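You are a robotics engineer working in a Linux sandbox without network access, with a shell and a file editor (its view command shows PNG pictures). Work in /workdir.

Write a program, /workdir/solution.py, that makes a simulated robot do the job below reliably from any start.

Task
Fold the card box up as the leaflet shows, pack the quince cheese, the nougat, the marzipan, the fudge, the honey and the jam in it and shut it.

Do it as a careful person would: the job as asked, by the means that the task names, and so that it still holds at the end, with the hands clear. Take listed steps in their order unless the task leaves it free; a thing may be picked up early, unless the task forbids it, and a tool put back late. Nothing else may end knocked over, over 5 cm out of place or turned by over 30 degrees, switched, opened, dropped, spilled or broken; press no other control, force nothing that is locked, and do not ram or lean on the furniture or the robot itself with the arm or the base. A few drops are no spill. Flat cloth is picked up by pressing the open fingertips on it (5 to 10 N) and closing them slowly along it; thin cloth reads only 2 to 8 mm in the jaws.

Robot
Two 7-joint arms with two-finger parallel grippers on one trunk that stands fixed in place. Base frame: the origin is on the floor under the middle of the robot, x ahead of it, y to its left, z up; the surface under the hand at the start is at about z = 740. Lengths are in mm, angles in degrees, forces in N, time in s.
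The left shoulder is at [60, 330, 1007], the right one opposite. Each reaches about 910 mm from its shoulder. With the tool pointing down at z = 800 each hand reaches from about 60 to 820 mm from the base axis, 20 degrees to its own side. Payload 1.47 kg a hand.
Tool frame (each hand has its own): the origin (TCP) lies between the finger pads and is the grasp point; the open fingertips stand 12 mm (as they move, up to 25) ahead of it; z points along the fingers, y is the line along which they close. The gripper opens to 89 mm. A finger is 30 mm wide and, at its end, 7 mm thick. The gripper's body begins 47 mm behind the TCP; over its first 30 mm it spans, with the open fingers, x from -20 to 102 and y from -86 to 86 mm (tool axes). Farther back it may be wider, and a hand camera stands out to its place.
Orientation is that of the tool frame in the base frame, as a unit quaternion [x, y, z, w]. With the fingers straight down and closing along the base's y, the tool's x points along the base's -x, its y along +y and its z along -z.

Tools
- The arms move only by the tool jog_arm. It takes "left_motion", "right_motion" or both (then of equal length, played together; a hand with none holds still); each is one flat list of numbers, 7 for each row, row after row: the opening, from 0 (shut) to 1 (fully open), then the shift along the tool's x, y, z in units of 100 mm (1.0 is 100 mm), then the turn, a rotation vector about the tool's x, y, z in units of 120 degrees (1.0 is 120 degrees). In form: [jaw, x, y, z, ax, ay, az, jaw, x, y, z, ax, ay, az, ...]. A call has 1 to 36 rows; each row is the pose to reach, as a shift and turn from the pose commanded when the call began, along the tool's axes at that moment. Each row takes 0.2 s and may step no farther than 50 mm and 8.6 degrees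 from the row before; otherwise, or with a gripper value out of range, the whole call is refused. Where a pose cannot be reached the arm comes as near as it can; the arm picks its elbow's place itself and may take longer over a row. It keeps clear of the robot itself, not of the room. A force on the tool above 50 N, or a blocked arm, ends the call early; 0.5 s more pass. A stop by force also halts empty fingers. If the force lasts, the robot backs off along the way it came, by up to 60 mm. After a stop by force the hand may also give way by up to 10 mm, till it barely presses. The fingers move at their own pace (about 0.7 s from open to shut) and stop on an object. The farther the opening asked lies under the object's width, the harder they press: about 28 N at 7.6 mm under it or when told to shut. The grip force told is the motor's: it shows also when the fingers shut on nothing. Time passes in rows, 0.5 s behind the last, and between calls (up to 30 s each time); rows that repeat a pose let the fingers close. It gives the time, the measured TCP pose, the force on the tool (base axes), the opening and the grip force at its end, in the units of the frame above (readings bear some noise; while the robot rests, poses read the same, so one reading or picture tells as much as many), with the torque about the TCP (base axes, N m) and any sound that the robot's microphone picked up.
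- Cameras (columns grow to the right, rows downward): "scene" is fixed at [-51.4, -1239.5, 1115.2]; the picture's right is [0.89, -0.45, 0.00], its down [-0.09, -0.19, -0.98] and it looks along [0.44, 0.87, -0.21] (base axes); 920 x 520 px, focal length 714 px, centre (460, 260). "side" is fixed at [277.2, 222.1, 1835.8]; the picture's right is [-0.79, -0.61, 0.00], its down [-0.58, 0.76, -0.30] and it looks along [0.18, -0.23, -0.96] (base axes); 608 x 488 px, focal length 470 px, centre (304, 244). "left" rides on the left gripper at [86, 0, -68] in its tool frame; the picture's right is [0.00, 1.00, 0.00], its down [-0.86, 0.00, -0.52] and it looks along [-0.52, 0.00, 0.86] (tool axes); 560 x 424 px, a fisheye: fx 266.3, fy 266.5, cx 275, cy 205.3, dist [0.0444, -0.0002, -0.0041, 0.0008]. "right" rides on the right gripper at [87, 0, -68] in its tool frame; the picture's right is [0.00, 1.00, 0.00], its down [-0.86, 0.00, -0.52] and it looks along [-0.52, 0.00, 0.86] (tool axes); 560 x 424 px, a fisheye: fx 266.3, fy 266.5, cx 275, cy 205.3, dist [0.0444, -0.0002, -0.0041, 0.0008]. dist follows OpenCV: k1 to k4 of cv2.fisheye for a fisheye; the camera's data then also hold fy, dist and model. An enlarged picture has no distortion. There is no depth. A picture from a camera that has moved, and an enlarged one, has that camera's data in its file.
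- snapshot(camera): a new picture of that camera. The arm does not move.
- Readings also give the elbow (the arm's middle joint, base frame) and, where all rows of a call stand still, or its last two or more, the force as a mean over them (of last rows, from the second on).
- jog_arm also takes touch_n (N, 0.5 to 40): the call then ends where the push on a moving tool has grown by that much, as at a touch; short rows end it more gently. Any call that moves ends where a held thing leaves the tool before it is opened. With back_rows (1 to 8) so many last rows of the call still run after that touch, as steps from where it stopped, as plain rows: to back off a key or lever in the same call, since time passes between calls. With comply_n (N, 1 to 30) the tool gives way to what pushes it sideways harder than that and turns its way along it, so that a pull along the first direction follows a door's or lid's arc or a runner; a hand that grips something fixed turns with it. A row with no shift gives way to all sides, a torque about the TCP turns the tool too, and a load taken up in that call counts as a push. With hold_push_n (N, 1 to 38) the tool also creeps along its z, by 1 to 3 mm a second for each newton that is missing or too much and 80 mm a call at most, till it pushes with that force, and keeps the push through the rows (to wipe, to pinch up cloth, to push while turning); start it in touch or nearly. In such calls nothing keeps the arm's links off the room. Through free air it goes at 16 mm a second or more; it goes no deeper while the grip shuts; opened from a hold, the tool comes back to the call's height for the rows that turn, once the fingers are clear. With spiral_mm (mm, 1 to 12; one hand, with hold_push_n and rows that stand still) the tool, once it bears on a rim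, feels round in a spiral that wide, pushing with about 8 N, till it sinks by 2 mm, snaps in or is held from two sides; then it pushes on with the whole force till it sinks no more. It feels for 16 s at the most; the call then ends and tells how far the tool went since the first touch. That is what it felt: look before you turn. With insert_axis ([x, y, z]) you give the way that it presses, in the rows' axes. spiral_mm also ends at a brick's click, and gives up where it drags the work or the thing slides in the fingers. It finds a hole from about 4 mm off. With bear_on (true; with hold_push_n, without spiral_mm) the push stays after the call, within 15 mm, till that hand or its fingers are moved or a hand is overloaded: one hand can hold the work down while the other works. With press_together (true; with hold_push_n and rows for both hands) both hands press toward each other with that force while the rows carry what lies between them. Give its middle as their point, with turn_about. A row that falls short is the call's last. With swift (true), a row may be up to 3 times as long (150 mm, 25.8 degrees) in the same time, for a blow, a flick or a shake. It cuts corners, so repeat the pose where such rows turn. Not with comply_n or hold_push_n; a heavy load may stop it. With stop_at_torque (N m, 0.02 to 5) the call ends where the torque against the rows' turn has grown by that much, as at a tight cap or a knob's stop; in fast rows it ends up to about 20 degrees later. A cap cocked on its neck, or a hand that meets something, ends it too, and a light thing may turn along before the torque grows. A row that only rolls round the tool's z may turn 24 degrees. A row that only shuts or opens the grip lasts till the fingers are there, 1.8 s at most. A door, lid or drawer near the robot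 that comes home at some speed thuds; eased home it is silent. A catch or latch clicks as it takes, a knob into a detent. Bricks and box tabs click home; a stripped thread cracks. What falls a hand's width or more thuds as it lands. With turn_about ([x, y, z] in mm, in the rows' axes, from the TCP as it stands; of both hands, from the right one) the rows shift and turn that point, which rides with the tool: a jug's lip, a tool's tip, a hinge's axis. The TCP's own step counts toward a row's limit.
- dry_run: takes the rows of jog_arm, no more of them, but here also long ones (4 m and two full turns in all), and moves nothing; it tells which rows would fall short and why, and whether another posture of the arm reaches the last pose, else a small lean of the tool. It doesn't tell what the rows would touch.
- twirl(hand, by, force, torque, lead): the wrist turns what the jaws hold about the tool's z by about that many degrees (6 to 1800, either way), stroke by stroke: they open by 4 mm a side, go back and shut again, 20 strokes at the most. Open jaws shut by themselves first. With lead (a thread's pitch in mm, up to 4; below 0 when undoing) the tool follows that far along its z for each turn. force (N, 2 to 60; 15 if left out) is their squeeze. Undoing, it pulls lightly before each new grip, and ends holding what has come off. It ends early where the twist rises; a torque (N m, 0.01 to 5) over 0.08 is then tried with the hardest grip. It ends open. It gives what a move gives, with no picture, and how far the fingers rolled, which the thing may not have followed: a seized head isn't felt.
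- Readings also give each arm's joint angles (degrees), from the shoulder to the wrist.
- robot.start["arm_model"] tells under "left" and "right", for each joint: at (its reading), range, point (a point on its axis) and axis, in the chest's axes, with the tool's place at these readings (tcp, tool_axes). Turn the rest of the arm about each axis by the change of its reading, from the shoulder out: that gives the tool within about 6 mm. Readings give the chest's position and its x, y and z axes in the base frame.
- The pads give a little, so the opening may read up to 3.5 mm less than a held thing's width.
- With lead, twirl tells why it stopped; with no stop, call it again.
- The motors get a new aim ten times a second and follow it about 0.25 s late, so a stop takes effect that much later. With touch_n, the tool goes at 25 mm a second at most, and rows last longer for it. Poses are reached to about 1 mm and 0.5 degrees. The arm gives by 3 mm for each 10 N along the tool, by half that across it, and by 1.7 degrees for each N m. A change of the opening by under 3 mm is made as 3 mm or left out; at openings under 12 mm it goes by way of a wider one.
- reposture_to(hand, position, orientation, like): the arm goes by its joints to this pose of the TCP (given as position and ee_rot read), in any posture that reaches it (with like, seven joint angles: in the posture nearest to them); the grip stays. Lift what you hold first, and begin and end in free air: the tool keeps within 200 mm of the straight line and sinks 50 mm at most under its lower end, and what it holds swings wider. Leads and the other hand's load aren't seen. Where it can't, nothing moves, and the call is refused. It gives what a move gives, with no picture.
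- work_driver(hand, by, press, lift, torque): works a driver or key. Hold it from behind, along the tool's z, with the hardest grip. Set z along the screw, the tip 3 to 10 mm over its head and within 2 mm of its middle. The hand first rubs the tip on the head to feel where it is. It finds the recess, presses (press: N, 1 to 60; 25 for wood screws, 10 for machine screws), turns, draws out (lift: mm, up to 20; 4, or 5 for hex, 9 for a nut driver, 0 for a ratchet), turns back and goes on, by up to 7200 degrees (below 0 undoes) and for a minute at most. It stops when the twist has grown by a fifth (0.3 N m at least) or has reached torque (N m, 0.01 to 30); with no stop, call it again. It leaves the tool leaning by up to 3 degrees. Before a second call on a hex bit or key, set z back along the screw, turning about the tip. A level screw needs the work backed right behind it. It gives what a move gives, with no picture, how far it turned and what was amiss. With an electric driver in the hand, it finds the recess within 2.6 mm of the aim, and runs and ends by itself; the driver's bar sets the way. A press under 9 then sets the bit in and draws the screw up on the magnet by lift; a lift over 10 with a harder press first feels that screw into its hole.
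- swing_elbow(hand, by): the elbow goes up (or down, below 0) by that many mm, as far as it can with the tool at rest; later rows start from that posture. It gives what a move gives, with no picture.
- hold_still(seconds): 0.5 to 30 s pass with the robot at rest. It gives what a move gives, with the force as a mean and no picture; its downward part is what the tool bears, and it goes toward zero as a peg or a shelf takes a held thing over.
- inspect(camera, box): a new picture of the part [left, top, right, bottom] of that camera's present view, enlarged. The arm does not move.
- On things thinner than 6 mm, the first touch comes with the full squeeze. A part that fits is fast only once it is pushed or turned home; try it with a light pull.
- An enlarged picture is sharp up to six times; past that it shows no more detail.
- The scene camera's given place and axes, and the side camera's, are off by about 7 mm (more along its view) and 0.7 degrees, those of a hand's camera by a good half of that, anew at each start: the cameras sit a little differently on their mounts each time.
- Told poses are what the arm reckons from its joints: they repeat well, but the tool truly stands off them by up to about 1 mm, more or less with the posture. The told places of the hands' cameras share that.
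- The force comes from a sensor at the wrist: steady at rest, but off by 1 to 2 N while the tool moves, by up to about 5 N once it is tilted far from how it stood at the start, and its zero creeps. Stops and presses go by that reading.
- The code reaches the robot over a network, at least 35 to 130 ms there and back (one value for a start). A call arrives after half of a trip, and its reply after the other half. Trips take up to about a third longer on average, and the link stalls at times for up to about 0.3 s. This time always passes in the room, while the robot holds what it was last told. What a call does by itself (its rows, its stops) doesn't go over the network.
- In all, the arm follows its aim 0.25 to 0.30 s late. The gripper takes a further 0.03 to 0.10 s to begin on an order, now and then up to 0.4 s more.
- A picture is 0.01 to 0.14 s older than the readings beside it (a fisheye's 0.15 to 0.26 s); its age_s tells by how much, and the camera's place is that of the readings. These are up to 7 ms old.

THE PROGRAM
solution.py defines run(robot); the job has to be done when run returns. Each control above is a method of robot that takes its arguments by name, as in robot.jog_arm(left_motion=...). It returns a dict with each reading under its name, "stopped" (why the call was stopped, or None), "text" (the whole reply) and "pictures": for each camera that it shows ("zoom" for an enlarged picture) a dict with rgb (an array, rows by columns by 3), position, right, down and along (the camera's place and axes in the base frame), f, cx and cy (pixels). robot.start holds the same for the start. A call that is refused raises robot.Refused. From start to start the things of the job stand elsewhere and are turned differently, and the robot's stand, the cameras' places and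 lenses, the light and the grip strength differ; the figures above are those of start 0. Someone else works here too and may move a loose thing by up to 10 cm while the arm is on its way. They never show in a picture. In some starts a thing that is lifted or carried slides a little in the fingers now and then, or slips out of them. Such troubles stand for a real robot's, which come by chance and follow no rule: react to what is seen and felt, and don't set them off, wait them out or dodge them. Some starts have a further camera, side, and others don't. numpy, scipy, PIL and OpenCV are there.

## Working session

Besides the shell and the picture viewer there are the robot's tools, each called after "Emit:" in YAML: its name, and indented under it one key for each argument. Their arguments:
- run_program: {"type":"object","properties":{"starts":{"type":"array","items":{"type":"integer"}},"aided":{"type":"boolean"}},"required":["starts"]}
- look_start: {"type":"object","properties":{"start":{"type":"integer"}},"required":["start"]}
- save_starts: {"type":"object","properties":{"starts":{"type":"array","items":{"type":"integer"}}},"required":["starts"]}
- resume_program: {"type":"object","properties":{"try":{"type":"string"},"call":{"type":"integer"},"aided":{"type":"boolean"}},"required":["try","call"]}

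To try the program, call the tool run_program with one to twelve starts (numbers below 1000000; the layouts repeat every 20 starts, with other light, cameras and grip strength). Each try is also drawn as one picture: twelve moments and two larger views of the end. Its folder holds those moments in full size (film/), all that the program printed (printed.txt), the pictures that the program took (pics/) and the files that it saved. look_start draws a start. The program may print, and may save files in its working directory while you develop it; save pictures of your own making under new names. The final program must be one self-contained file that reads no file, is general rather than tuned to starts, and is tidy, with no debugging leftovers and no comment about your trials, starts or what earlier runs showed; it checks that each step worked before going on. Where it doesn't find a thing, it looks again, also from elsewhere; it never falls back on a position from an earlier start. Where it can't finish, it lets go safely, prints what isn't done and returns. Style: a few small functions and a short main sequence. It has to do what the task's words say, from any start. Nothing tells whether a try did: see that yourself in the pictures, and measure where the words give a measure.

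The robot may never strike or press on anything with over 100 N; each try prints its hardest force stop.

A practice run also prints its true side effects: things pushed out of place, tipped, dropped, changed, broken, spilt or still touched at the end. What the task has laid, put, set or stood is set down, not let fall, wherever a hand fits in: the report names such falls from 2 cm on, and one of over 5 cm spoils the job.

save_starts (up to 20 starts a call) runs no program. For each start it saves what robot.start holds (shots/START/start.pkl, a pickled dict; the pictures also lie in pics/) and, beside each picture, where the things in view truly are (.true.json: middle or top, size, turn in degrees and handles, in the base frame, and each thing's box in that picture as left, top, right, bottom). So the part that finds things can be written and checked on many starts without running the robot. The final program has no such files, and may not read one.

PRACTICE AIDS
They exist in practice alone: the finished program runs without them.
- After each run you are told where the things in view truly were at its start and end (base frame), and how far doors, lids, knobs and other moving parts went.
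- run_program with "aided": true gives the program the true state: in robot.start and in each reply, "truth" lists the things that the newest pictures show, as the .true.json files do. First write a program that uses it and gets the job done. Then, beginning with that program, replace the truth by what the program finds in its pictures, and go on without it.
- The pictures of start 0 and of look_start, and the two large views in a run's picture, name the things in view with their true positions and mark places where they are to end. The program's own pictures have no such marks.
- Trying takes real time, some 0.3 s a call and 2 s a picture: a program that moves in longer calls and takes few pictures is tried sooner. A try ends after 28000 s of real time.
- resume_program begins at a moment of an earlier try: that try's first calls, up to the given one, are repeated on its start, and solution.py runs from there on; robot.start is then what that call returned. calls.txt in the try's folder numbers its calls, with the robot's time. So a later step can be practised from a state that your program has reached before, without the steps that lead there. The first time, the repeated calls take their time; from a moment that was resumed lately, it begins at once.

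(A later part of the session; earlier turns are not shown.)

```bash
cd /workdir && cat src/d_fold.py src/e_pack.py
```

```text
# ---------------------------------------------------------------- moving the box

def feel_table(bench):
    """Touches the blank to learn the table's height."""
    arms, box = bench.arms, bench.box
    arms.travel('right', box.pose((0, -40, 100), -30))
    if not arms.go({'right': box.pose((0, -40, -20), -30)}, touch=3):
        raise Failed('the table was not felt')
    level = arms.measured('right').p[2] - finger_reach(0) - CARD
    bench.box = replace(box, origin=vec(*box.origin[:2], level))


def way_to(box, goal):
    return [box.toward(goal, part) for part in np.linspace(0, 1, 7)[1:]]


def is_at(box, goal):
    return np.linalg.norm(box.origin - goal.origin) < 20 and abs(box.yaw - goal.yaw) < 4


def slide_blank(arms, box, goal):
    """Slides the flat blank with a fingertip of each hand."""
    def tip(hand, frame, z=CARD, force=0):
        spot = (0, 250 if hand == 'left' else -40, z)
        return frame.pose(spot, SIDE[hand] * 60, lean=(0, SIDE[hand] * 8), push=-Z * force)

    for hand in SIDE:
        arms.travel(hand, tip(hand, box, 100))
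    arms.go({hand: tip(hand, box, 14) for hand in SIDE})
    arms.go({hand: tip(hand, box, force=10) for hand in SIDE}, 40)
    arms.go({hand: [tip(hand, frame, force=10) for frame in way_to(box, goal)] for hand in SIDE}, 60)
    arms.go({hand: [tip(hand, goal), tip(hand, goal, 20)] for hand in SIDE}, 40)


def front_grip(box, z=18, opening=0, force=0):
    return box.pose((0, -88, z), opening=opening, push=-Z * force)


def take_front(arms, box, force=0):
    """The right hand pinches the front wall, and presses the box down by it."""
    arms.travel('right', front_grip(box, 110))
    arms.go({'right': [front_grip(box, 80, 36), front_grip(box, 18, 36), *[front_grip(box)] * 4]}, 120)
    if not arms.holds('right'):
        raise Failed('the front wall was missed')
    arms.go({'right': front_grip(box, force=force)})


def slide_box(arms, box, goal):
    take_front(arms, box)
    arms.go({'right': [front_grip(frame) for frame in way_to(box, goal)]}, 60)


# ---------------------------------------------------------------- folding

def pin_down(arms, box, hand, spot, lean, force, yaw=180):
    """Presses the card on the table with shut fingers; returns the pose that does so."""
    def tip(z, push=0):
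        return box.pose((*spot, z), yaw, (0, lean), push=-Z * push)

    arms.travel(hand, tip(100))
    arms.go({hand: tip(14)})
    arms.go({hand: [tip(5.5), tip(5.5, 18)]}, 40)
    pin = Pose(arms.measured(hand).p, tip(0).axes, 0, -Z * 24)
    arms.go({hand: pin})
    pin.push = pin.push * force / max(arms.force(hand)[2], 21)
    arms.go({hand: pin})
    return pin


@dataclass
class Flap:
    """A panel that one hand folds up with its outer finger, while the other hand pins the card down."""
    arms: Arms
    box: Frame
    pin: Pose
    hinge: np.ndarray
    out: np.ndarray
    length: float
    hand: str
    yaw: float
    opening: float = 60

    def pad(self, reach, z, lean=5, push=NO_PUSH, opening=None):
        """The outer finger's pad this far out from the crease and this high."""
        return self.box.pose(self.hinge + self.out * reach + Z * z, self.yaw, self.out[:2] * lean,
                             self.opening if opening is None else opening, self.out, push)

    def behind(self, angle, radius, lean, force):
        """The pad on the back of the panel, which stands at that angle."""
        normal = arc(self.out, angle + 90)
        spot = radius * arc(self.out, angle) + (Z - normal) * CARD / 2
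        return self.pad(spot @ self.out, spot[2], lean, force * normal)

    def go(self, way, speed=60):
        """Goes this way, and braces the pinning hand against what it pushes with."""
        pins = [replace(self.pin, push=self.pin.push - 0.6 * pose.push * (1, 1, 0)) for pose in way]
        self.arms.go({self.hand: way, other_hand(self.hand): pins}, speed)

    def bend(self, *stages, speed=60):
        self.go([self.behind(*stage) for stage in stages], speed)

    def approach(self, stand_off=9):
        self.arms.travel(self.hand, self.pad(self.length + stand_off, 100))
        self.arms.go({self.hand: [self.pad(self.length + stand_off, z) for z in (40, 8)]})

    def lift(self, force, top=75, fade=(1, 0.75, 0.5, 0.25), lag=(0, 2, 6)):
        """Presses on the flat panel's edge, so that friction takes the edge up along its arc."""
        edge = self.pad(self.length, 0, push=-2 * Z - force * self.out)
        self.go([self.pad(self.length + 9, 0, push=-2 * Z), self.pad(self.length, 0, push=-2 * Z), edge], 40)
        offset = (self.arms.measured(self.hand).p - edge.p) @ self.box.axes @ self.out
        way = []
        for angle in [angle for angle in (0, 6, 12, 19, 26, 33, 40, 47, 54, 62, 75) if angle <= top]:
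            c, s = cos_sin(angle)
            push = (4 * min(1, angle / 12) * arc(self.out, angle + 90)
                    - force * np.interp(angle, (12, 28, 45, 75), fade) * arc(self.out, angle))
            height = self.length * s - np.interp(angle, (45, 62, 75), lag)
            way.append(self.pad(self.length * c + offset, height, push=push))
        self.go(way)

    def stand_up(self, angle, force, **lifting):
        """Brings the panel from this angle to nearly upright."""
        self.approach()
        if angle < 30:
            self.lift(force, **lifting)
        else:
            self.bend((angle - 15, self.length - 6, 5, 0), (75, self.length - 8, 5, 4))


def fold_side(arms, box, s):
    """Folds a side wall far over, so that it springs back to upright."""
    pin = pin_down(arms, box, 'left', (-s * 66, 35), 22, 30, 100 - s * 55)
    side = Flap(arms, box, pin, vec(s * 106.5, -10, 0), s * U, 51.5, 'right', -90)
    side.stand_up(box.folds.get(('side', s), 0), 18)
    side.bend((90, 38, 8, 6), (110, 38, 14, 6), (131, 40, 20, 6))
    side.bend((140, 42, 16, 14), (147, 42, 14, 14), speed=40)
    arms.wait(2)
    side.bend((147, 42, 14, 9))
    arms.wait(5)
    side.bend((130, 42, 14, 5), (105, 40, 12, 3), (75, 45, 8, 0), (55, 48, 8, 0), speed=80)


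def fold_ear(arms, box, hand, s, e, angle, seconds):
    """Sweeps an ear in with shut fingers, then opens them astride the side wall and bends the ear far over."""
    def sweep(angle, radius, z=7):
        c, n = cos_sin(angle)
        along, inward = vec(-s * n, e * c, 0), vec(-s * c, -e * n, 0)
        tip = vec(s * 106.5, e * 88, z) + radius * along - 16.5 * inward
        return box.pose(tip, e * (90 - s * (90 - max(angle, 0))), -8 * inward[:2])

    def astride(u, v, opening, z=20):
        return box.pose((s * u, e * (v + 15), z), e * 90, opening=opening, pad=-s * U)

    u, v = vec(106.5, 88) + vec(*cos_sin(angle)) @ [[1.5, 34], [-34, 1.5]]
    arms.travel(hand, sweep(-35, 46, 110))
    arms.go({hand: sweep(-35, 46)})
    arms.go({hand: [sweep(-10, 46), sweep(15, 46), sweep(35, 44), sweep(60, 36), sweep(80, 28, 9),
                    astride(82, 93, 10, 14), astride(84, 93, 25, 18), *[astride(84, 93, 38)] * 3]}, 80)
    arms.go({hand: [astride(86, 80, 38), astride(86, 78, 26), astride(88, 62, 23), astride(u, v, 110 - u)]}, 80)
    arms.wait(seconds)
    arms.go({hand: [astride(86, 70, 25), astride(86, 88, 25), astride(86, 112, 25), astride(86, 112, 25, 110)]}, 80)
    arms.go({hand: [astride(86, 112, 0, 110)] * 2})


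def fold_front_ear(arms, box, s):
    pin_down(arms, box, 'left', (0, 60), 28, 28)
    fold_ear(arms, box, 'right', s, -1, 148, 2)


def fold_back_ear(arms, box, s):
    take_front(arms, box, 15)
    fold_ear(arms, box, 'left', s, 1, 164, 8)


def fold_inner_wall(arms, box):
    """Creases the front's inner wall beforehand, so that it will roll over the wall."""
    pin = pin_down(arms, box, 'left', (0, 60), 28, 32)
    inner = Flap(arms, box, pin, vec(0, -143.5, 0), -V, 53.5, 'right', 180, 86)
    inner.stand_up(box.folds.get('rim', 0), 20, fade=(1, 0.45, 0.2, 0), lag=(0, 1, 4))
    inner.bend((90, 38, 8, 5), (110, 38, 14, 5), (128, 40, 20, 5))
    arms.wait(4)
    inner.bend((100, 40, 12, 3), (65, 45, 8, 0), (45, 48, 8, 0), speed=80)


def roll_front(arms, box):
    """Stands the front wall up, rolls its inner wall over the ears and presses the tabs into their slots."""
    def span(outer, inner, z, lean, push):
        """The outer finger `outer` mm inside the crease, the inner one at `inner` and height z."""
        c, s = cos_sin(lean)
        return wall.pad(-outer, z - (inner - outer) * s / c, lean, vec(0, *push), (inner - outer) / c)

    pin = pin_down(arms, box, 'left', (0, 60), 28, 32)
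    wall = Flap(arms, box, pin, vec(0, -91.5, 0), -V, 55, 'right', 180, 86)
    angle = box.folds.get('front', 0)
    if angle < 30:
        wall.approach(40)
        wall.lift(18, top=62)
    else:
        wall.approach(55 * cos_sin(angle)[0] - 38)
        wall.bend((angle - 10, 36, 5, 0), (70, 44, 8, 4))
    wall.go([wall.pad(15, 46, 12, vec(0, 5, 1)), wall.pad(5, 44, 20, 5 * V),
             *[wall.pad(5, 44, lean, 4 * V) for lean in (32, 45, 58)],
             *[wall.pad(5, 44, 58, 4 * V, opening) for opening in (76, 68, 68, 68, 68)]])
    for stage in ((-5, 34, 82, 44, (3, 0)), (-5, 36, 70, 33, (3, -2)), (-5, 35, 60, 24, (2, -4)),
                  (-4, 32, 50, 14, (2, -5)), (-3, 25, 38, 4, (2, -5)), (-2, 16, 26, 0, (1, -3))):
        wall.go([span(*stage)], 40)
    press_tabs(arms, box)


def press_tabs(arms, box):
    """Pinches the double wall low down, draws it up a little and eases off, till the tabs click home."""
    def go(*stages):
        arms.go({'right': [box.pose((0, inward - 91.5, z), 180, opening=opening, pad=-V)
                           for inward, z, opening in stages]}, 30)

    clicks = arms.clicks
    go((-3, 20, 27), (-3, 12, 31), (-3, 8, 31), *[(-2, 8, 22)] * 2, *[(0, 9, 14)] * 2, *[(3, 10, 8)] * 2)
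    for _ in range(4):
        go(*[(3, 10, 0)] * 3, *[(3, 13, 0)] * 2, *[(3, 17, 0)] * 2, (3, 12, 0))
        go(*[(-4, 12, 14)] * 3, *[(-6, 12, 18)] * 2)
        if arms.clicks > clicks:
            break
    go(*[(-12, 14, 30)] * 2)


def fold_wing(arms, box, s):
    pin = pin_down(arms, box, 'right', (-s * 55, 200), -25, 29)
    wing = Flap(arms, box, pin, vec(s * 102, 245, 0), s * U, 42.5, 'left', 270)
    wing.stand_up(box.folds.get(('wing', s), 0), 21)
    wing.bend((90, 29, 15, 5), (112, 29, 15, 8))
    arms.wait(2)
    wing.bend((100, 29, 15, 2), (80, 29, 15, 2), (45, 33, 12, 0), speed=80)


def fold_flap(arms, box):
    """Lifts the lid's flap, then bends it far over with shut fingers, so that it springs back to just past upright."""
    def shut_behind(angle, force=0, radius=35):
        normal = arc(V, angle + 90)
        tip = flap.hinge + radius * arc(V, angle) + (Z - normal) * CARD / 2 + 15 * V
        return box.pose(tip, 270, (0, 8), push=force * normal)

    pin = pin_down(arms, box, 'right', (0, 185), -30, 33)
    flap = Flap(arms, box, pin, vec(0, 315.5, 0), V, 43, 'left', 180)
    flap.stand_up(box.folds.get('flap', 0), 24)
    flap.bend((90, 32, 15, 5), (112, 32, 15, 8))
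    flap.bend((100, 32, 15, 2), (80, 32, 15, 2), (45, 34, 12, 0), speed=80)
    arms.rise('left', box.origin[2] + 110)
    beside = shut_behind(20, radius=52)
    arms.go({'left': [beside.shifted(70 * Z), beside]})
    flap.go([shut_behind(angle, 3) for angle in range(45, 155, 20)] + [shut_behind(165, 6)])
    arms.wait(7)
    flap.go([shut_behind(angle) for angle in (145, 125, 105, 85, 70)], 100)


def raise_lid(arms, box):
    """Lifts the lid by its flap, then pushes it over from below, so that the back wall stays well up."""
    hinge = vec(0, 91.5, CARD / 2)

    def at_flap(angle, opening, up=16, pull=0):
        tip = hinge + 224 * arc(V, angle) + up * arc(V, angle + 97)
        return box.pose(tip, 180, (0, -angle - 7), opening, push=pull * (arc(V, angle) + 0.4 * arc(V, angle + 90)))

    def under(tip, lean=50):
        return box.pose(tip, 180, (0, lean), 86, V)

    take_front(arms, box, 15)
    start = box.folds.get('back', 0)
    if start < 10:
        arms.travel('left', at_flap(0, 0, 110))
        arms.go({'left': [at_flap(0, 30, 80), at_flap(0, 30), *[at_flap(0, 0)] * 4]})
        if not arms.holds('left'):
            raise Failed('the flap was missed')
        arms.go({'left': [at_flap(angle, 0, pull=3) for angle in range(8, 49, 8)]}, 120)
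        arms.wait(3)
        arms.go({'left': [*[at_flap(angle, 0) for angle in (38, 30, 22, 14)],
                          *[at_flap(14, 40)] * 3, at_flap(14, 40, 55)]}, 150)
    else:
        arms.travel('left', under((0, 380, 200), 10))
    arms.go({'left': [under((0, 360, 100), 10), *[under((0, v, z), 45) for v, z in ((350, 40), (335, 14), (298, 14))]]})
    arms.go({'left': [*[under(hinge + 207 * arc(V, angle), 45) for angle in range(14, 45, 10)],
                      *[under(hinge + 205 * arc(V, angle)) for angle in range(54, 95, 10)],
                      under(hinge + 203 * arc(V, 105))]}, 120)
    arms.wait(7)
    arms.go({'left': [*[under(hinge + 205 * arc(V, angle)) for angle in range(95, 54, -10)],
                      under(hinge + 290 * arc(V, 50)), box.pose((0, 360, 220), 180, (0, 10), 60)]}, 150)


def crease(bench, action, name, expected, least, *which):
    """Folds one crease, till it rests at `least` degrees or more."""
    bench.attempt(lambda arms, box: action(arms, box, *which), lambda box: box.folds[name] >= least, {name: expected})


def slide(bench, action, goal):
    if not is_at(bench.box, goal):
        bench.attempt(lambda arms, box: action(arms, box, goal), lambda box: is_at(box, goal), goal=goal)


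def latch_front(bench):
    wall = dict.fromkeys(['front', 'rim', 'inner'], 90)
    bench.attempt(roll_front, lambda box: box.folds['front'] > 80 and box.folds['rim'] + box.folds['inner'] > 150, wall)
    bench.box = bench.box.folded(dict.fromkeys(bench.box.folds, 90))


def fold_tray(bench):
    for s in (1, -1):
        crease(bench, fold_side, ('side', s), 86, 76, s)
    for s in (1, -1):
        crease(bench, fold_front_ear, ('ear', s, -1), 80, 45, s)
    crease(bench, fold_inner_wall, 'rim', 65, 45)
    latch_front(bench)
    for s in (1, -1):
        crease(bench, fold_back_ear, ('ear', s, 1), 93, 45, s)


def fold_lid(bench):
    slide(bench, slide_box, bench.creasing_place)
    for s in (1, -1):
        crease(bench, fold_wing, ('wing', s), 63, 50, s)
    crease(bench, fold_flap, 'flap', 97, 88)
    bench.attempt(raise_lid, lambda box: box.folds['back'] >= 25, {'back': 37, 'lid': 6})
    slide(bench, slide_box, bench.packing_place)


# ---------------------------------------------------------------- moving the sweets

OVER_SWEETS, OVER_WALLS = 38, 72
WALLS = along_edges([(105, -83), (105, 90), (-105, 90), (-105, -83)])[0]


@dataclass
class Grasp:
    """A hand on a sweet: the sweet's frame turned to the hand's yaw, the hand's lean, and the width that it spans."""
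    name: str
    hand: str
    frame: Frame
    lean: float
    width: float

    @property
    def lengthwise(self):
        return self.width > SWEETS[self.name][0][1]

    def pose(self, z=9, slack=-5, frame=None):
        return (frame or self.frame).pose(Z * z, lean=(self.lean, 0), opening=min(self.width + slack, OPEN))


def distances(points, others):
    """From each point to the nearest of the others, seen from above."""
    others = np.reshape(others, (-1, 3))
    return np.linalg.norm(points[..., None, :2] - others[:, :2], axis=-1).min(axis=-1, initial=999)


def finger_room(bench, grasp):
    """The gap between the open fingers and the other sweets or the box's walls."""
    fingers = [(u, side * (grasp.width / 2 + v), 0) for u in (-15, 0, 15) for v in (7, 14, 21) for side in (1, -1)]
    others = [frame.at(footprint(SWEETS[other][0]) * part)
              for other, frame in bench.sweets.items() if other != grasp.name for part in (1, 0.7)]
    if 'front' in bench.box.folds:
        others.append(bench.box.at(WALLS))
    return distances(grasp.frame.at(fingers), np.vstack(others)).min()


def awkwardness(bench, grasp):
    pose = grasp.pose()
    wrist = np.linalg.norm((pose.p - 250 * pose.axes[:, 2])[:2] - shoulder(grasp.hand))
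    body = pose.p + np.array([(95, 0, -60), (0, 65, -50), (0, -65, -50), (-50, 0, -110)]) @ pose.axes.T
    u, v, _ = bench.box.local(body).T
    near_lid = np.clip(np.minimum(v - 110, 160 - abs(u)), 0, 50) * ('back' in bench.box.folds)
    near_leaflet = np.clip(10 - bench.room_at(body), 0, 50) * (body[:, 0] > bench.far - 20)
    turn = wrist_angle(grasp.hand, pose)
    return (20 * max(0, 10 - finger_room(bench, grasp)) + sum(near_lid + near_leaflet)
            + 3 * max(0, wrist - 660, 235 - wrist) + abs(turn + 110) / 10 + 999 * (abs(turn) > 160)
            + abs(grasp.lean) + 30 * grasp.lengthwise)


def best_grasp(bench, name):
    sweet, size = bench.sweets[name], SWEETS[name][0]
    hand = 'left' if sweet.origin[1] > 0 else 'right'
    grasps = [Grasp(name, hand, replace(sweet, yaw=sweet.yaw + turn), lean, size[turn % 180 == 0])
              for turn in range(0, 360, 15 if size == TIN else 90) for lean in (0, -20, 20)]
    return min(grasps, key=lambda grasp: awkwardness(bench, grasp))


def find(bench, grasp, shift):
    """Looks for the sweet from right above, then from higher up, then all over the table."""
    bench.rest(other_hand(grasp.hand))
    for z in (110, 260):
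        bench.arms.travel(grasp.hand, grasp.pose(z))
        if bench.note_sweets([bench.picture(grasp.hand)], grasp.name):
            return True
    return grasp.name in bench.note_sweets(bench.tour(shift))


def sight(bench, name):
    """Chooses a grasp for the sweet, once it has been seen where it was expected."""
    for shift in (0, 15, 30, -15):
        expected = best_grasp(bench, name)
        with suppress(Failed):
            seen, grasp = find(bench, expected, shift), best_grasp(bench, name)
            if seen and grasp.hand == expected.hand and distances(grasp.frame.origin, expected.frame.origin) < 25:
                return grasp
    raise Failed(f'the {name} was not found')


def pick(bench, grasp):
    arms, hand, boxed = bench.arms, grasp.hand, in_box(bench.box, grasp.frame.origin)
    if distances(arms.aim[hand].p, grasp.pose().p) > 25:
        arms.travel(hand, grasp.pose(110))
    arms.go({hand: arms.swing(hand, grasp.pose(90, 16)) + [grasp.pose(60 if boxed else 32, 16)]})
    arms.go({hand: grasp.pose(9, 16)}, touch=4)
    z = max(9, grasp.frame.local(arms.aim[hand].p)[2] - grasp.frame.local(grasp.pose(0, 16).p)[2])
    arms.go({hand: [grasp.pose(z)] * 4})
    if not arms.holds(hand) or abs(arms.measured(hand).opening - grasp.width) > 5:
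        raise Failed(f'the {grasp.name} was not gripped squarely')
    carry(bench, grasp, grasp.pose(OVER_WALLS if boxed else OVER_SWEETS))


def carry(bench, grasp, way, touch=None):
    """Carries the sweet, and keeps note of where it would be if it slipped."""
    arms = bench.arms
    try:
        arms.go({grasp.hand: way}, 150, touch, carrying=True)
    finally:
        x, y, _ = arms.measured(grasp.hand).p
        bench.sweets[grasp.name] = bench.place(x, y, grasp.frame.yaw + 90 * grasp.lengthwise)
    if not arms.holds(grasp.hand):
        raise Failed(f'the {grasp.name} slipped out')


def set_down(bench, grasp, spot):
    """Lowers the sweet till it stands, and lets go; tells whether it came down as far as it should."""
    arms, hand = bench.arms, grasp.hand
    carry(bench, grasp, grasp.pose(5, frame=spot), touch=3)
    if arms.measured(hand).p[2] > grasp.pose(20, frame=spot).p[2]:
        return False
    arms.go({hand: [replace(arms.sent[hand], opening=grasp.width + 6)] * 3 + [grasp.pose(90, 6, spot)]})
    bench.sweets[grasp.name] = replace(spot, yaw=spot.yaw + 90 * grasp.lengthwise)
    return True


def swept_card(bench):
    """Points of the card on its way to where it is needed next."""
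    goal = bench.packing_place if bench.box.folds else bench.folding_place
    return np.vstack([face[::3] for frame in [bench.box, *way_to(bench.box, goal)] for face in card_faces(frame)[::2]])


def side_room(points):
    """How far these points are outside the strip that the hands and the card need."""
    return np.maximum(points[..., 1] - 410, -280 - points[..., 1])


def doorway(bench, grasp, yaw):
    """Where a hand crosses the side wall, in front of the lid: the place outside and the place inside."""
    return [Frame(bench.box.at((-SIDE[grasp.hand] * u, -30, CARD)), yaw) for u in (190, 60)]


def free_spot(bench, grasp):
    """Free table well to the side, within the hand's reach."""
    spots = bench.map[::2, ::2].reshape(-1, 3)
    spots = spots[(SIDE[grasp.hand] * spots[:, 1] > 200) & (bench.room_at(spots) > 30)]
    reach = np.linalg.norm(spots[:, :2] - shoulder(grasp.hand), axis=1)
    others = [frame.origin for other, frame in bench.sweets.items() if other != grasp.name]
    margins = [2 * (bench.room_at(spots) - 55), side_room(spots) - 20, reach - 260, 2 * (600 - reach),
               3 * (distances(spots, swept_card(bench)) - 60), 3 * (distances(spots, others) - 100)]
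    x, y, _ = spots[np.argmax(np.minimum(margins, 0).sum(axis=0) - distances(spots, grasp.frame.origin) / 20)]
    return bench.place(x, y, SIDE[grasp.hand] * 90)


def park(bench, grasp):
    """Sets the held sweet down well to the side."""
    arms, spot = bench.arms, free_spot(bench, grasp)
    if in_box(bench.box, arms.aim[grasp.hand].p):
        outside, _ = doorway(bench, grasp, bench.box.yaw + 90)
        lifted = arms.aim[grasp.hand].shifted(Z * (grasp.pose(OVER_WALLS, frame=outside).p - arms.aim[grasp.hand].p))
        carry(bench, grasp, lifted)
        carry(bench, grasp, arms.swing(grasp.hand, grasp.pose(OVER_WALLS, frame=outside)))
    carry(bench, grasp, arms.swing(grasp.hand, grasp.pose(OVER_SWEETS, frame=spot)))
    if not set_down(bench, grasp, spot):
        raise Failed(f'there was no room for the {grasp.name}')


def put_in(bench, grasp):
    """Carries the held sweet in over the side wall and sets it in its place."""
    arms, box, (u, v, heading) = bench.arms, bench.box, SWEETS[grasp.name][2]
    spot = Frame(box.at((u, v, CARD)), box.yaw + heading + 180 * (heading == 0 and grasp.hand == 'left'))
    outside, inside = doorway(bench, grasp, spot.yaw)
    if in_box(box, grasp.frame.origin):
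        way = arms.swing(grasp.hand, grasp.pose(OVER_WALLS, frame=spot))
    else:
        way = arms.swing(grasp.hand, grasp.pose(OVER_SWEETS, frame=outside))
        way += [grasp.pose(OVER_WALLS, frame=outside), grasp.pose(OVER_WALLS, frame=inside),
                grasp.pose(OVER_SWEETS, frame=inside)]
    carry(bench, grasp, way + [grasp.pose(OVER_SWEETS, frame=spot)])
    if set_down(bench, grasp, spot):
        bench.packed.add(grasp.name)
    else:
        park(bench, grasp)


def move_sweet(bench, name, packing):
    """One try at moving a sweet aside or into the box; a sweet that is awkward to hold goes aside first."""
    arms, grasp = bench.arms, sight(bench, name)
    try:
        pick(bench, grasp)
        (put_in if packing and not grasp.lean and not grasp.lengthwise else park)(bench, grasp)
    except Failed as failure:
        print('Interrupted:', failure)
        for hand in filter(arms.holds, SIDE):
            arms.go({hand: arms.aim[hand].shifted(Z * (bench.box.origin[2] + 27 - arms.aim[hand].p[2]))}, touch=3)
        bench.withdraw()


def make_room(bench):
    for _ in range(16):
        card, grasps = swept_card(bench), [best_grasp(bench, name) for name in SWEETS]
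        grasps = [grasp for grasp in grasps if side_room(grasp.frame.origin) < 0
                  or distances(grasp.frame.origin, card) < 50 or finger_room(bench, grasp) < 8]
        if not grasps:
            return
        move_sweet(bench, min(grasps, key=lambda grasp: awkwardness(bench, grasp)).name, False)
    raise Failed('the sweets could not be moved aside')


def count_in(bench):
    """Looks into the box from above, and all over the table if a sweet doesn't show."""
    bench.arms.travel('left', bench.box.pose((0, 60, 170), 90))
    if bench.note_sweets([bench.picture('left')]) != set(SWEETS):
        bench.note_sweets(bench.tour())
    bench.packed = {name for name, sweet in bench.sweets.items() if in_box(bench.box, sweet.origin)}


def pack(bench):
    for _ in range(24):
        move_sweet(bench, next(name for name in SWEETS if name not in bench.packed), True)
        bench.look()
        if len(bench.packed) == len(SWEETS):
            count_in(bench)
        if len(bench.packed) == len(SWEETS):
            return
    raise Failed('these are still outside: ' + ', '.join(set(SWEETS) - bench.packed))


# ---------------------------------------------------------------- shutting the lid

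# By the lid's slope: the hand's tilt, its heading back from sideways, its roll, and its opening.
CRADLES = np.array([(44, 55, 20, 12, 55), (70, 50, 20, 18, 42), (90, 45, 20, 25, 36), (110, 45, 20, 32, 34),
                    (135, 40, 20, 48, 37), (160, 38, 15, 62, 42), (180, 30, 0, 90, 50)], float)


def finger_surface(opening, side):
    return np.array([(x, side * (opening / 2 + outer * min(13.5, 7 + back * 0.55)), finger_reach(opening) - back)
                     for x in (-15, 0, 15) for outer in (0, 1) for back in range(50)])


def cradle(box, back, lid, along, aside=96, gap=0, wider=0):
    """Both hands astride the lid's edges, `along` mm from its crease: one finger on the lid, one on the wing."""
    slope = back + lid
    tilt, heading, roll, opening = (np.interp(slope, CRADLES[:, 0], column) for column in CRADLES.T[1:])
    opening += wider
    z = -arc(vec(*cos_sin(heading), 0), 90 - tilt)
    y = turned(-z * roll) @ np.cross(z, Z) / cos_sin(tilt)[1]
    axes, lid_axes = np.column_stack([np.cross(y, z), y, z]), turned(U * slope)
    on_lid, on_wing = (finger_surface(opening, side) @ axes.T @ lid_axes for side in (1, -1))
    offset = (vec(98 + 0.8 * wider, along, 0) - on_wing[on_wing[:, 0].argmin()]) * (1, 1, 0)
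    height = -CARD / 2 - gap - on_lid[on_lid[:, 0] + offset[0] < 103.5, 2].max()
    p = vec(0, 91.5, CARD / 2) + 51 * arc(V, back) + lid_axes @ (offset + (aside - 98, 0, height))
    mirror = np.diag([-1.0, 1, 1])
    return {'right': Pose(box.at(p), box.axes @ axes * (-1, -1, 1), opening),
            'left': Pose(box.at(mirror @ p), box.axes @ mirror @ axes * (-1, 1, 1), opening)}


def shut_lid(arms, box):
    """Swings the lid over with the wings squeezed in, and lets them and the flap slide down inside the walls."""
    def go(speed, *stages, **options):
        poses = [cradle(box, *stage, **options) for stage in stages]
        arms.go({hand: [pose[hand] for pose in poses] for hand in SIDE}, speed)

    back, lid = box.folds['back'], box.folds['lid']
    for hand, side in SIDE.items():
        arms.travel(hand, box.pose((-side * 240, 100, 170), 90 + side * 250, (-side * 25, 0)))
    go(200, (back, lid, 105, 160, 8))
    go(80, (back, lid, 105, 120, 6), (back, lid, 105, 112, 2))
    go(80, *[(angle, lid + more, *rest) for angle, more, *rest in
             ((50, 2, 125, 112), (62, 4, 142, 108), (62, 4, 142), (75, 7, 134)) if angle > back])
    go(80, (87, lid + 11, 126), *[(88, angle, along) for angle, along in
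                                  ((26, 119), (36, 113), (48, 110), (60, 110), (72, 110)) if angle > lid + 11])
    go(30, *[(88, 72, 110)] * 3, wider=25)
    go(40, (88, 80, 110), (90, 90, 110), wider=25)
    arms.go({hand: arms.aim[hand].shifted(10 * (Z - SIDE[hand] * box.axes @ U)) for hand in SIDE})


def looks_shut(box):
    return box.folds['back'] + box.folds['lid'] > 163 and min(box.folds['wing', s] for s in (1, -1)) > 65


def press_lid(arms, box):
    """Presses the lid's front down; tells whether it came level with the walls."""
    def tip(z):
        return box.pose((0, -45, z), 60)

    arms.travel('right', tip(140))
    arms.go({'right': tip(80)})
    arms.go({'right': tip(53)}, touch=15)
    return arms.measured('right').p[2] < tip(58).p[2]


def shut(bench):
    for _ in range(3):
        bench.look(['back', 'lid'])
        bench.attempt(shut_lid, looks_shut, dict.fromkeys(['back', 'lid', ('wing', 1), ('wing', -1)], 90))
        if press_lid(bench.arms, bench.box):
            return bench.withdraw()
    raise Failed('the lid did not go home')


# ---------------------------------------------------------------- the job

def prepare(bench):
    bench.survey()
    feel_table(bench)
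    make_room(bench)
    bench.look()
    slide(bench, slide_blank, bench.folding_place)


def run(robot):
    bench = Bench(robot)
    steps = [(prepare, 'making room'), (fold_tray, 'folding the tray'), (fold_lid, 'folding the lid'),
             (pack, 'packing the sweets'), (shut, 'shutting the box')]
    for number, (step, _) in enumerate(steps):
        try:
            step(bench)
        except Failed as failure:
            print(f'Stopped, because {failure}. Not done:', ', '.join(name for _, name in steps[number:]))
            with suppress(Failed):
                bench.withdraw()
            return
    print('The box is folded, packed and shut.')
```

```bash
cd /workdir && cat src/harness.py && cat dev/mk dev/state.py dev/sum && cat src/exp.py && cat dev/off.py && cat tmp/t24.py && cat tmp/t28.py
```

```text
# ---- dev harness
import sys, json, pickle, traceback
np.set_printoptions(precision=1, suppress=True, linewidth=220)
LOG=open('log.txt','w'); FULL=open('full.txt','w'); TRUTH={}; NOW={}; N=[0]; SHOTS=[]
def log(*a): print(*a,file=LOG,flush=True)
def fm(v,d=0): return '('+','.join(f'{x:.{d}f}' for x in v)+')'
SHORT={'left side':'Ls','right side':'Rs','left front ear':'Lfe','right front ear':'Rfe','left back ear':'Lbe','right back ear':'Rbe','front wall':'fw','wall top':'wt','inner wall':'iw','back wall':'bw','lid':'lid','lid flap':'flap','left lid wing':'Lw','right lid wing':'Rw'}
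def note(r):
    if r.get('truth'):
        NOW.clear(); NOW.update({t['name']:t for t in r['truth']}); TRUTH.update(NOW)
class Spy:
    def __init__(s,robot):
        s.r=robot; s.Refused=robot.Refused; s.start=dict(robot.start); s.start.setdefault('arm_model',MODEL); note(s.start)
    def __getattr__(s,name):
        def f(**k):
            N[0]+=1
            try: r=getattr(s.r,name)(**k)
            except s.Refused as e: log('REFUSED',name,str(e)[:200]); raise
            note(r); print(f'#{N[0]}',name,r['text'],file=FULL,flush=True)
            if name=='snapshot': SHOTS.append((N[0],where(),k['camera'],r['pictures'][k['camera']],dict(TRUTH),*[(b.box.origin,b.box.yaw,dict(b.box.folds),b.cameras[k['camera']].mount,b.cameras[k['camera']].table_tint) for b in BENCH if k['camera'] in SIDE]))
            return r
        return f
def where():
    st=[f for f in traceback.extract_stack() if f.name not in ('where','f','go','travel','wait','wrapped','state','snapshot','run','_run','<module>','rise','bend','picture') and f.filename==where.__code__.co_filename]
    return f'{st[-1].name}:{st[-1].lineno}' if st else '?'
LAST={}
def state(A,tag=''):
    b=TRUTH.get('card box',{}); r=A.reading; a=[]
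    for n,t in sorted(NOW.items()):
        if 'now' in t and abs(t['now']-LAST.get(n,0))>1.5: a.append(f"{SHORT.get(n[9:],n)}={t['now']:.0f}"); LAST[n]=t['now']
    e=''
    for h in SIDE:
        d=A.measured(h).p-A.aim[h].p; F=A.force(h); D=np.linalg.norm(A.measured(h).p-A.sent[h].p); q=r[h+'_joint angles']
        lim=[f'j{i+1}={q[i]:.0f}' for i,(lo,hi) in enumerate(A.model[h]['range']) if min(q[i]-lo,hi-q[i])<6]
        e+=f' {h[0].upper()}:'+(f'e{fm(d)}' if np.linalg.norm(d)>1.5 else '')+(f'F{fm(F)}' if np.linalg.norm(F)>1.5 else '')+f"w{r[h+'_gripper_width']:.0f}"+(f' D{D:.0f}' if D>24 else '')+''.join(' '+x for x in lim)
    snd=[l for l in r['text'].split('\n') if 'heard' in l or 'out of reach' in l]
    log(f"#{N[0]} t{r['time_s']:.0f} {where()}{tag} | {fm(b.get('centre',[0])[:2])}y{b.get('yaw',0):.0f}{' TILT%d'%b['tilt'] if b.get('tilt') else ''} {' '.join(a)} |{e}",(r['stopped'] or '')[:70],*[x[:170] for x in snd])
def spy_on(name):
    old=getattr(Arms,name)
    def wrapped(self,*a,**k):
        try: return old(self,*a,**k)
        finally:
            if not(name=='wait' and a[0]<=.5): state(self,{'go':'','travel':' T','wait':' W'}[name])
    setattr(Arms,name,wrapped)
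for _n in ('go','travel','wait'): spy_on(_n)
def zoom(A,name,P,w=400,cam='scene'):
    R=A.robot; sc=R.start.get('pictures',{}).get(cam) or R.snapshot(camera=cam)['pictures'][cam]
    d=np.array(P)-sc['position']; c=np.array([sc['cx'],sc['cy']])+sc['f']*np.array([d@sc['right'],d@sc['down']])/(d@sc['along']); h=w*sc['f']/np.linalg.norm(d)/2
    H,W=sc['rgb'].shape[:2]; a=W/H
    r=R.inspect(camera=cam,box=[max(0,c[0]-h),max(0,c[1]-h/a),min(W,c[0]+h),min(H,c[1]+h/a)])
    cv2.imwrite(f'z_{N[0]:03d}_{name}.png',r['pictures']['zoom']['rgb'][:,:,::-1])
def true_box(folds={}):
    b=TRUTH['card box']; return Frame(vec(*b['centre'][:2],740),b['yaw'],dict(folds))
LONG={v:k for k,v in SHORT.items()}
KEY={'front':'fw','rim':'wt','inner':'iw','back':'bw','lid':'lid','flap':'flap',('side',1):'Rs',('side',-1):'Ls',('wing',1):'Rw',('wing',-1):'Lw',('ear',1,-1):'Rfe',('ear',-1,-1):'Lfe',('ear',1,1):'Rbe',('ear',-1,1):'Lbe'}
BENCH=[]
def boxline(b,which=()):
    t=TRUTH.get('card box'); s=f'box{fm(b.box.origin,1)}y{b.box.yaw:.1f}'
    if t: s+=f" err{fm(b.box.local(vec(*t['centre']))[:2],1)}"
    for k,a in b.box.folds.items():
        if k in which:
            s+=f' {KEY[k]}={a:.0f}'; t=NOW.get('card box '+LONG[KEY[k]])
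            if t: s+=f"/{t['now']:.0f}"
    return s
def after(cls,name,f):
    old=getattr(cls,name) if cls else globals()[name]
    def wrapped(*a,**k):
        r=old(*a,**k); f(r,*a); return r
    setattr(cls,name,wrapped) if cls else globals().__setitem__(name,wrapped)
SHARE=[0]
after(Bench,'__init__',lambda r,b,*a: BENCH.append(b))
after(None,'fit_card',lambda r,*a: SHARE.__setitem__(0,r[1]))
STATES={}
def plain(f): return (f.origin.tolist(),float(f.yaw),dict(f.folds))
def save(b): return dict(box=plain(b.box),sweets={n:plain(f) for n,f in b.sweets.items()},room=b.room.astype(np.int16),near=float(b.near),far=float(b.far),cams={h:(c.mount.copy(),c.table_tint) for h,c in b.cameras.items()},extra={k:v for k,v in vars(b).items() if k in ('packed','sizes')})
def restore(robot):
    import base64,zlib
    s=pickle.loads(zlib.decompress(base64.b64decode(STATE))); b=Bench(robot); F=lambda t: Frame(vec(*t[0]),t[1],t[2])
    b.box=F(s['box']); b.sweets={n:F(t) for n,t in s['sweets'].items()}; b.room=s['room'].astype(np.float32); b.near=s['near']; b.far=s['far']
    for h,(m,t) in s['cams'].items(): b.cameras[h].mount=m; b.cameras[h].table_tint=t
    vars(b).update(s.get('extra',{}))
    for h in SIDE:
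        if b.arms.sent[h].opening<2: b.arms.sent[h].opening=b.arms.aim[h].opening=0
    return b
def looked(r,b,*a):
    log('LOOK',f'#{N[0]} {SHARE[0]:.2f}',boxline(b,a[0] if a else ())); STATES[N[0]]=save(b); pickle.dump(STATES,open('states.pkl','wb'))
after(Bench,'look',looked)
after(Bench,'survey',lambda r,b: log('SURVEY',f'{SHARE[0]:.2f}',boxline(b),b.near,b.far,*[fm(c.mount,1) for c in b.cameras.values()]))
def sweetline(r,b,*a):
    s=''
    for n in r:
        f=b.sweets[n]; t=TRUTH.get(n); s+=f' {n[:3]}{fm(f.origin[:2])}y{f.yaw:.0f}'
        if t: s+='e'+fm((vec(*t['centre'])-f.origin)[:2])+('' if SWEETS[n][0]==TIN else f"{(t['yaw']+90*(SWEETS[n][0]==BAR)-f.yaw+90)%180-90:+.0f}")
    log('SWEETS',f'#{N[0]}',s)
after(Bench,'note_sweets',sweetline)
_print=print
def print(*a,**k):
    _print(*a,**k)
    if not k:
        log('PRINT',*a)
        if BENCH: zoom(BENCH[0].arms,'print',BENCH[0].box.at((0,30,40)),700)
_run=globals().get('run')
def run(robot):
    try: (globals().get('experiment') or _run)(Spy(robot))
    except Exception: log('EXC',traceback.format_exc()[-900:])
    finally: pickle.dump([s for s in SHOTS if s[2] in SIDE],open('shots.pkl','wb'))
#!/bin/bash
# mk [exp|dev|final]
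cd /workdir; case ${1:-dev} in exp) cat src/[a-e]_*.py src/model.py src/harness.py src/state.py src/exp.py;; dev) cat src/[a-e]_*.py src/model.py src/harness.py;; final) cat src/[a-e]_*.py;; esac > solution.py; python3 -m py_compile solution.py
# state.py RUN_start CALL -> src/state.py (bench state saved at the LOOK with that call number)
import sys,base64,zlib
RUN,call=sys.argv[1],int(sys.argv[2])
exec(open('/workdir/dev/off.py').read())
f=f'/workdir/runs/{RUN}/states.pkl'
if os.path.exists(f): s=pickle.load(open(f,'rb'))[call]
else:
    S=pickle.load(open(f'/workdir/runs/{RUN}/shots.pkl','rb')); k=[x for x in S if x[0]<=call][-2:]
    cams={x[2]:Camera(x[5][3],x[5][4]) for x in k}
    b=Bench.__new__(Bench); b.box=tbox(S[0][4]); b.map=grid(vec(470,-20,740),750,MAP_STEP)
    b.map_table([Picture(x[3],cams[x[2]]) for x in S[:12]]); T=k[-1][4]; x=k[-1][5]
    s=dict(box=(x[0].tolist(),float(x[1]),dict(x[2])),locked=set(),sweets={n:([*T[n]['centre'][:2],740.],float(T[n]['yaw']+90*(SWEETS[n][0]==BAR)),{}) for n in SWEETS},room=b.room.astype(np.int16),near=float(b.near),far=float(b.far),cams={h:(c.mount,c.table_tint) for h,c in cams.items()})
print({k:v for k,v in s.items() if k in('box','near','far','locked')})
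open('/workdir/src/state.py','w').write('STATE='+repr(base64.b64encode(zlib.compress(pickle.dumps(s))).decode())+'\n')
#!/bin/bash
# sum RUN : short view of each start of a run
for r in /workdir/runs/$1*; do echo "== $(basename $r)"; grep -E "^(SURVEY|PRINT|EXC|REFUSED)|passed its|blocked|out of reach|TILT([3-9]|[0-9][0-9])|j[1-7]=" $r/log.txt | cut -c1-200 | head -${2:-14}
grep -E "^LOOK" $r/log.txt | awk '{s=""; for(i=6;i<=NF;i++) s=s" "$i; if(s!="") printf "[%s%s]",$3,s} END{print ""}'; grep -c heard $r/log.txt; grep -E "shut_lid" $r/log.txt | sed -n '3p;$p' | cut -c1-60; done

def experiment(robot):
    b=restore(robot)
    try:
        fold_lid(b); pack(b); shut(b)
    except Failed as f: print('FAILED',f)
import sys,pickle,glob,os,time
os.chdir('/workdir/tmp')
exec(''.join(open(f).read() for f in sorted(glob.glob('/workdir/src/[a-e]_*.py'))))
np.set_printoptions(precision=1,suppress=True,linewidth=220)
def load(run):
    S=pickle.load(open(f'/workdir/runs/{run}/shots.pkl','rb')); cams={h:Camera() for h in SIDE}
    return S,cams,[Picture(s[3],cams[s[2]]) for s in S]
def tbox(T):
    b=T['card box']; yaw=b['yaw']
    return Frame(vec(*b['centre'][:2],740),yaw)
def draw(p,box,reach=3):
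    im=cv2.resize(p.data['rgb'][:,:,::-1],None,fx=1,fy=1).copy(); f,sp,n,_=card_edges(p,box,reach)
    for q in p.pixels(np.vstack(card_faces(box)[1::2])): 
        if abs(q).max()<2000: cv2.circle(im,tuple(q.round().astype(int)),0,(0,0,255))
    for q in sp: cv2.circle(im,tuple(q.round().astype(int)),1,(0,255,0),-1)
    return im
def sheet(ims,n=4,k=1):
    ims=list(ims); ims+=[ims[0]*0]*(-len(ims)%n); cv2.imwrite('m.png',cv2.resize(np.vstack([np.hstack(ims[i:i+n]) for i in range(0,len(ims),n)]),None,fx=k,fy=k,interpolation=cv2.INTER_AREA))
def believed(s): return Frame(s[5][0],s[5][1],s[5][2])
def withcam(s): return Picture(s[3],Camera(s[5][3],s[5][4]))
def classes(p): return np.dstack([p.table*255,p.lit*90,p.card*255]).astype(np.uint8)
import sys,glob,pickle,json,os
src=sys.argv[1]
exec(''.join(open(f).read() for f in sorted(glob.glob(f'/workdir/{src}/[a-e]_*.py'))))
np.set_printoptions(precision=2,suppress=True)
res={n:[] for n in SWEETS}; miss=[]; false=[]
def check(tag,p,box,T,strict=True):
    found=spot_sweets(p,box); eye=p.data['position']
    for n in SWEETS:
        t=T.get(n)
        if not t: continue
        c=vec(*t['centre']); px=p.pixels(c[None])[0]
        vis=np.linalg.norm((c-eye)[:2])<0.8*(eye[2]-c[2]) and 60<px[0]<500 and 50<px[1]<225
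        if n in found:
            e=(found[n][1].origin-c)[:2]
            if np.linalg.norm(e)>12: false.append((tag,n,round(found[n][0],2),e.round()))
            elif vis: res[n].append((found[n][0],np.linalg.norm(e)))
        elif vis: miss.append((tag,n))
for r in sorted(glob.glob('/workdir/runs/06[3-9]*/shots.pkl')):
    S=pickle.load(open(r,'rb')); cams={}
    last=S[-1]
    for s in S:
        w=s[1].split(':')[0]
        if w not in ('tour','sight','count_in','find'): continue
        h=s[2]
        mount=[x for x in S if x[2]==h][-1][5][3]
        if h not in cams: cams[h]=Camera(mount,None if w=='tour' else s[5][4])
        box=Frame(s[5][0],s[5][1],s[5][2])
        if s[0]<47 and w=='tour':
            b=s[4]['card box']; box=Frame(vec(*b['centre'][:2],740),b['yaw'])
        check(f"{r.split('/')[3]}#{s[0]}{w}",Picture(s[3],cams[h]),box,s[4])
    print(r.split('/')[3],[c.table_tint for c in cams.values()])
for n in sorted(map(int,os.listdir('/workdir/shots'))):
    st=pickle.load(open(f'/workdir/shots/{n}/start.pkl','rb')); T={}
    for c in ('left','right','scene','side'):
        f=f'/workdir/shots/{n}/pics/000_{c}.true.json'
        if os.path.exists(f): T.update({t['name']:t for t in json.load(open(f))['things']})
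    b=T['card box']; box=Frame(vec(*b['centre'][:2],740),b['yaw'])
    for h in SIDE:
        cam=Camera(); check(f'shot{n}{h}',Picture(st['pictures'][h],cam),box,T)
        if n in (20,21,26,7,17): print(n,h,cam.table_tint)
for n,v in res.items():
    v=np.array(v); print(n,len(v),'score',np.percentile(v[:,0],[0,5,50]),'err',np.percentile(v[:,1],[50,95,100]))
print('miss',miss); print('false',false)
exec(open('/workdir/dev/off.py').read())
np.set_printoptions(precision=2)
D={n:[] for n in SWEETS}; crops=[]
for r in sorted(glob.glob('/workdir/runs/06[3-9]*/shots.pkl')):
    S=pickle.load(open(r,'rb')); cams={}
    if '065_start21' in r: continue
    for s in S:
        w=s[1].split(':')[0]
        if w not in ('tour','sight','count_in','find') or s[5][4] is None: continue
        mount=[x for x in S if x[2]==s[2]][-1][5][3]
        p=Picture(s[3],Camera(mount,s[5][4])); eye=p.data['position']
        for n,(size,_,_) in SWEETS.items():
            t=s[4].get(n)
            if not t: continue
            c=vec(*t['centre']); px=p.pixels(c[None])[0]
            if not(np.linalg.norm((c-eye)[:2])<0.8*(eye[2]-c[2]) and 60<px[0]<500 and 50<px[1]<225) or c[2]>770: continue
            yaw=t['yaw']+90*(size==BAR)
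            if t['tilt']>10: size=(size[0],size[2],size[1]); yaw=t['yaw']
            f=Frame(c-Z*size[2]/2,yaw); fp=footprint(size)
            hull=cv2.convexHull(p.pixels(np.vstack([f.at(fp),f.at(fp+Z*size[2])])).astype(np.int32))
            m=cv2.fillConvexPoly(np.zeros(p.lit.shape,np.uint8),hull,1)>0
            tt=np.column_stack([p.warm[m],p.green[m]]); sat=np.linalg.norm(tt-(0.5,0),axis=1)
            d=np.median(tt[sat>np.percentile(sat,70)],axis=0)
            D[n].append(d)
            if t['tilt']>10: print('tilted',n,d)
for n,v in D.items(): print(n,len(v),np.percentile(v,[0,5,50,95,100],axis=0).T.tolist().__repr__()[:0],*np.percentile(v,[0,5,50,95,100],axis=0).T)
```

```bash
cd /workdir; ls runs | tail -30; nproc; free -g
```

```text
049_start11
050_start11
051_start11
052_start11
053_start11
054_start11
055_start11
056_start11
057_start11
058_start1
058_start18
058_start2
058_start9
059_start0
059_start11
060_start0
060_start11
061_start11
062_start11
063_start11
064_start0
064_start18
065_start21
065_start24
065_start29
065_start39
069_start21
069_start26
069_start44
069_start45
2
               total        used        free      shared  buff/cache   available
Mem:               3           0           2           0           0           3
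Swap:              0           0           0
```

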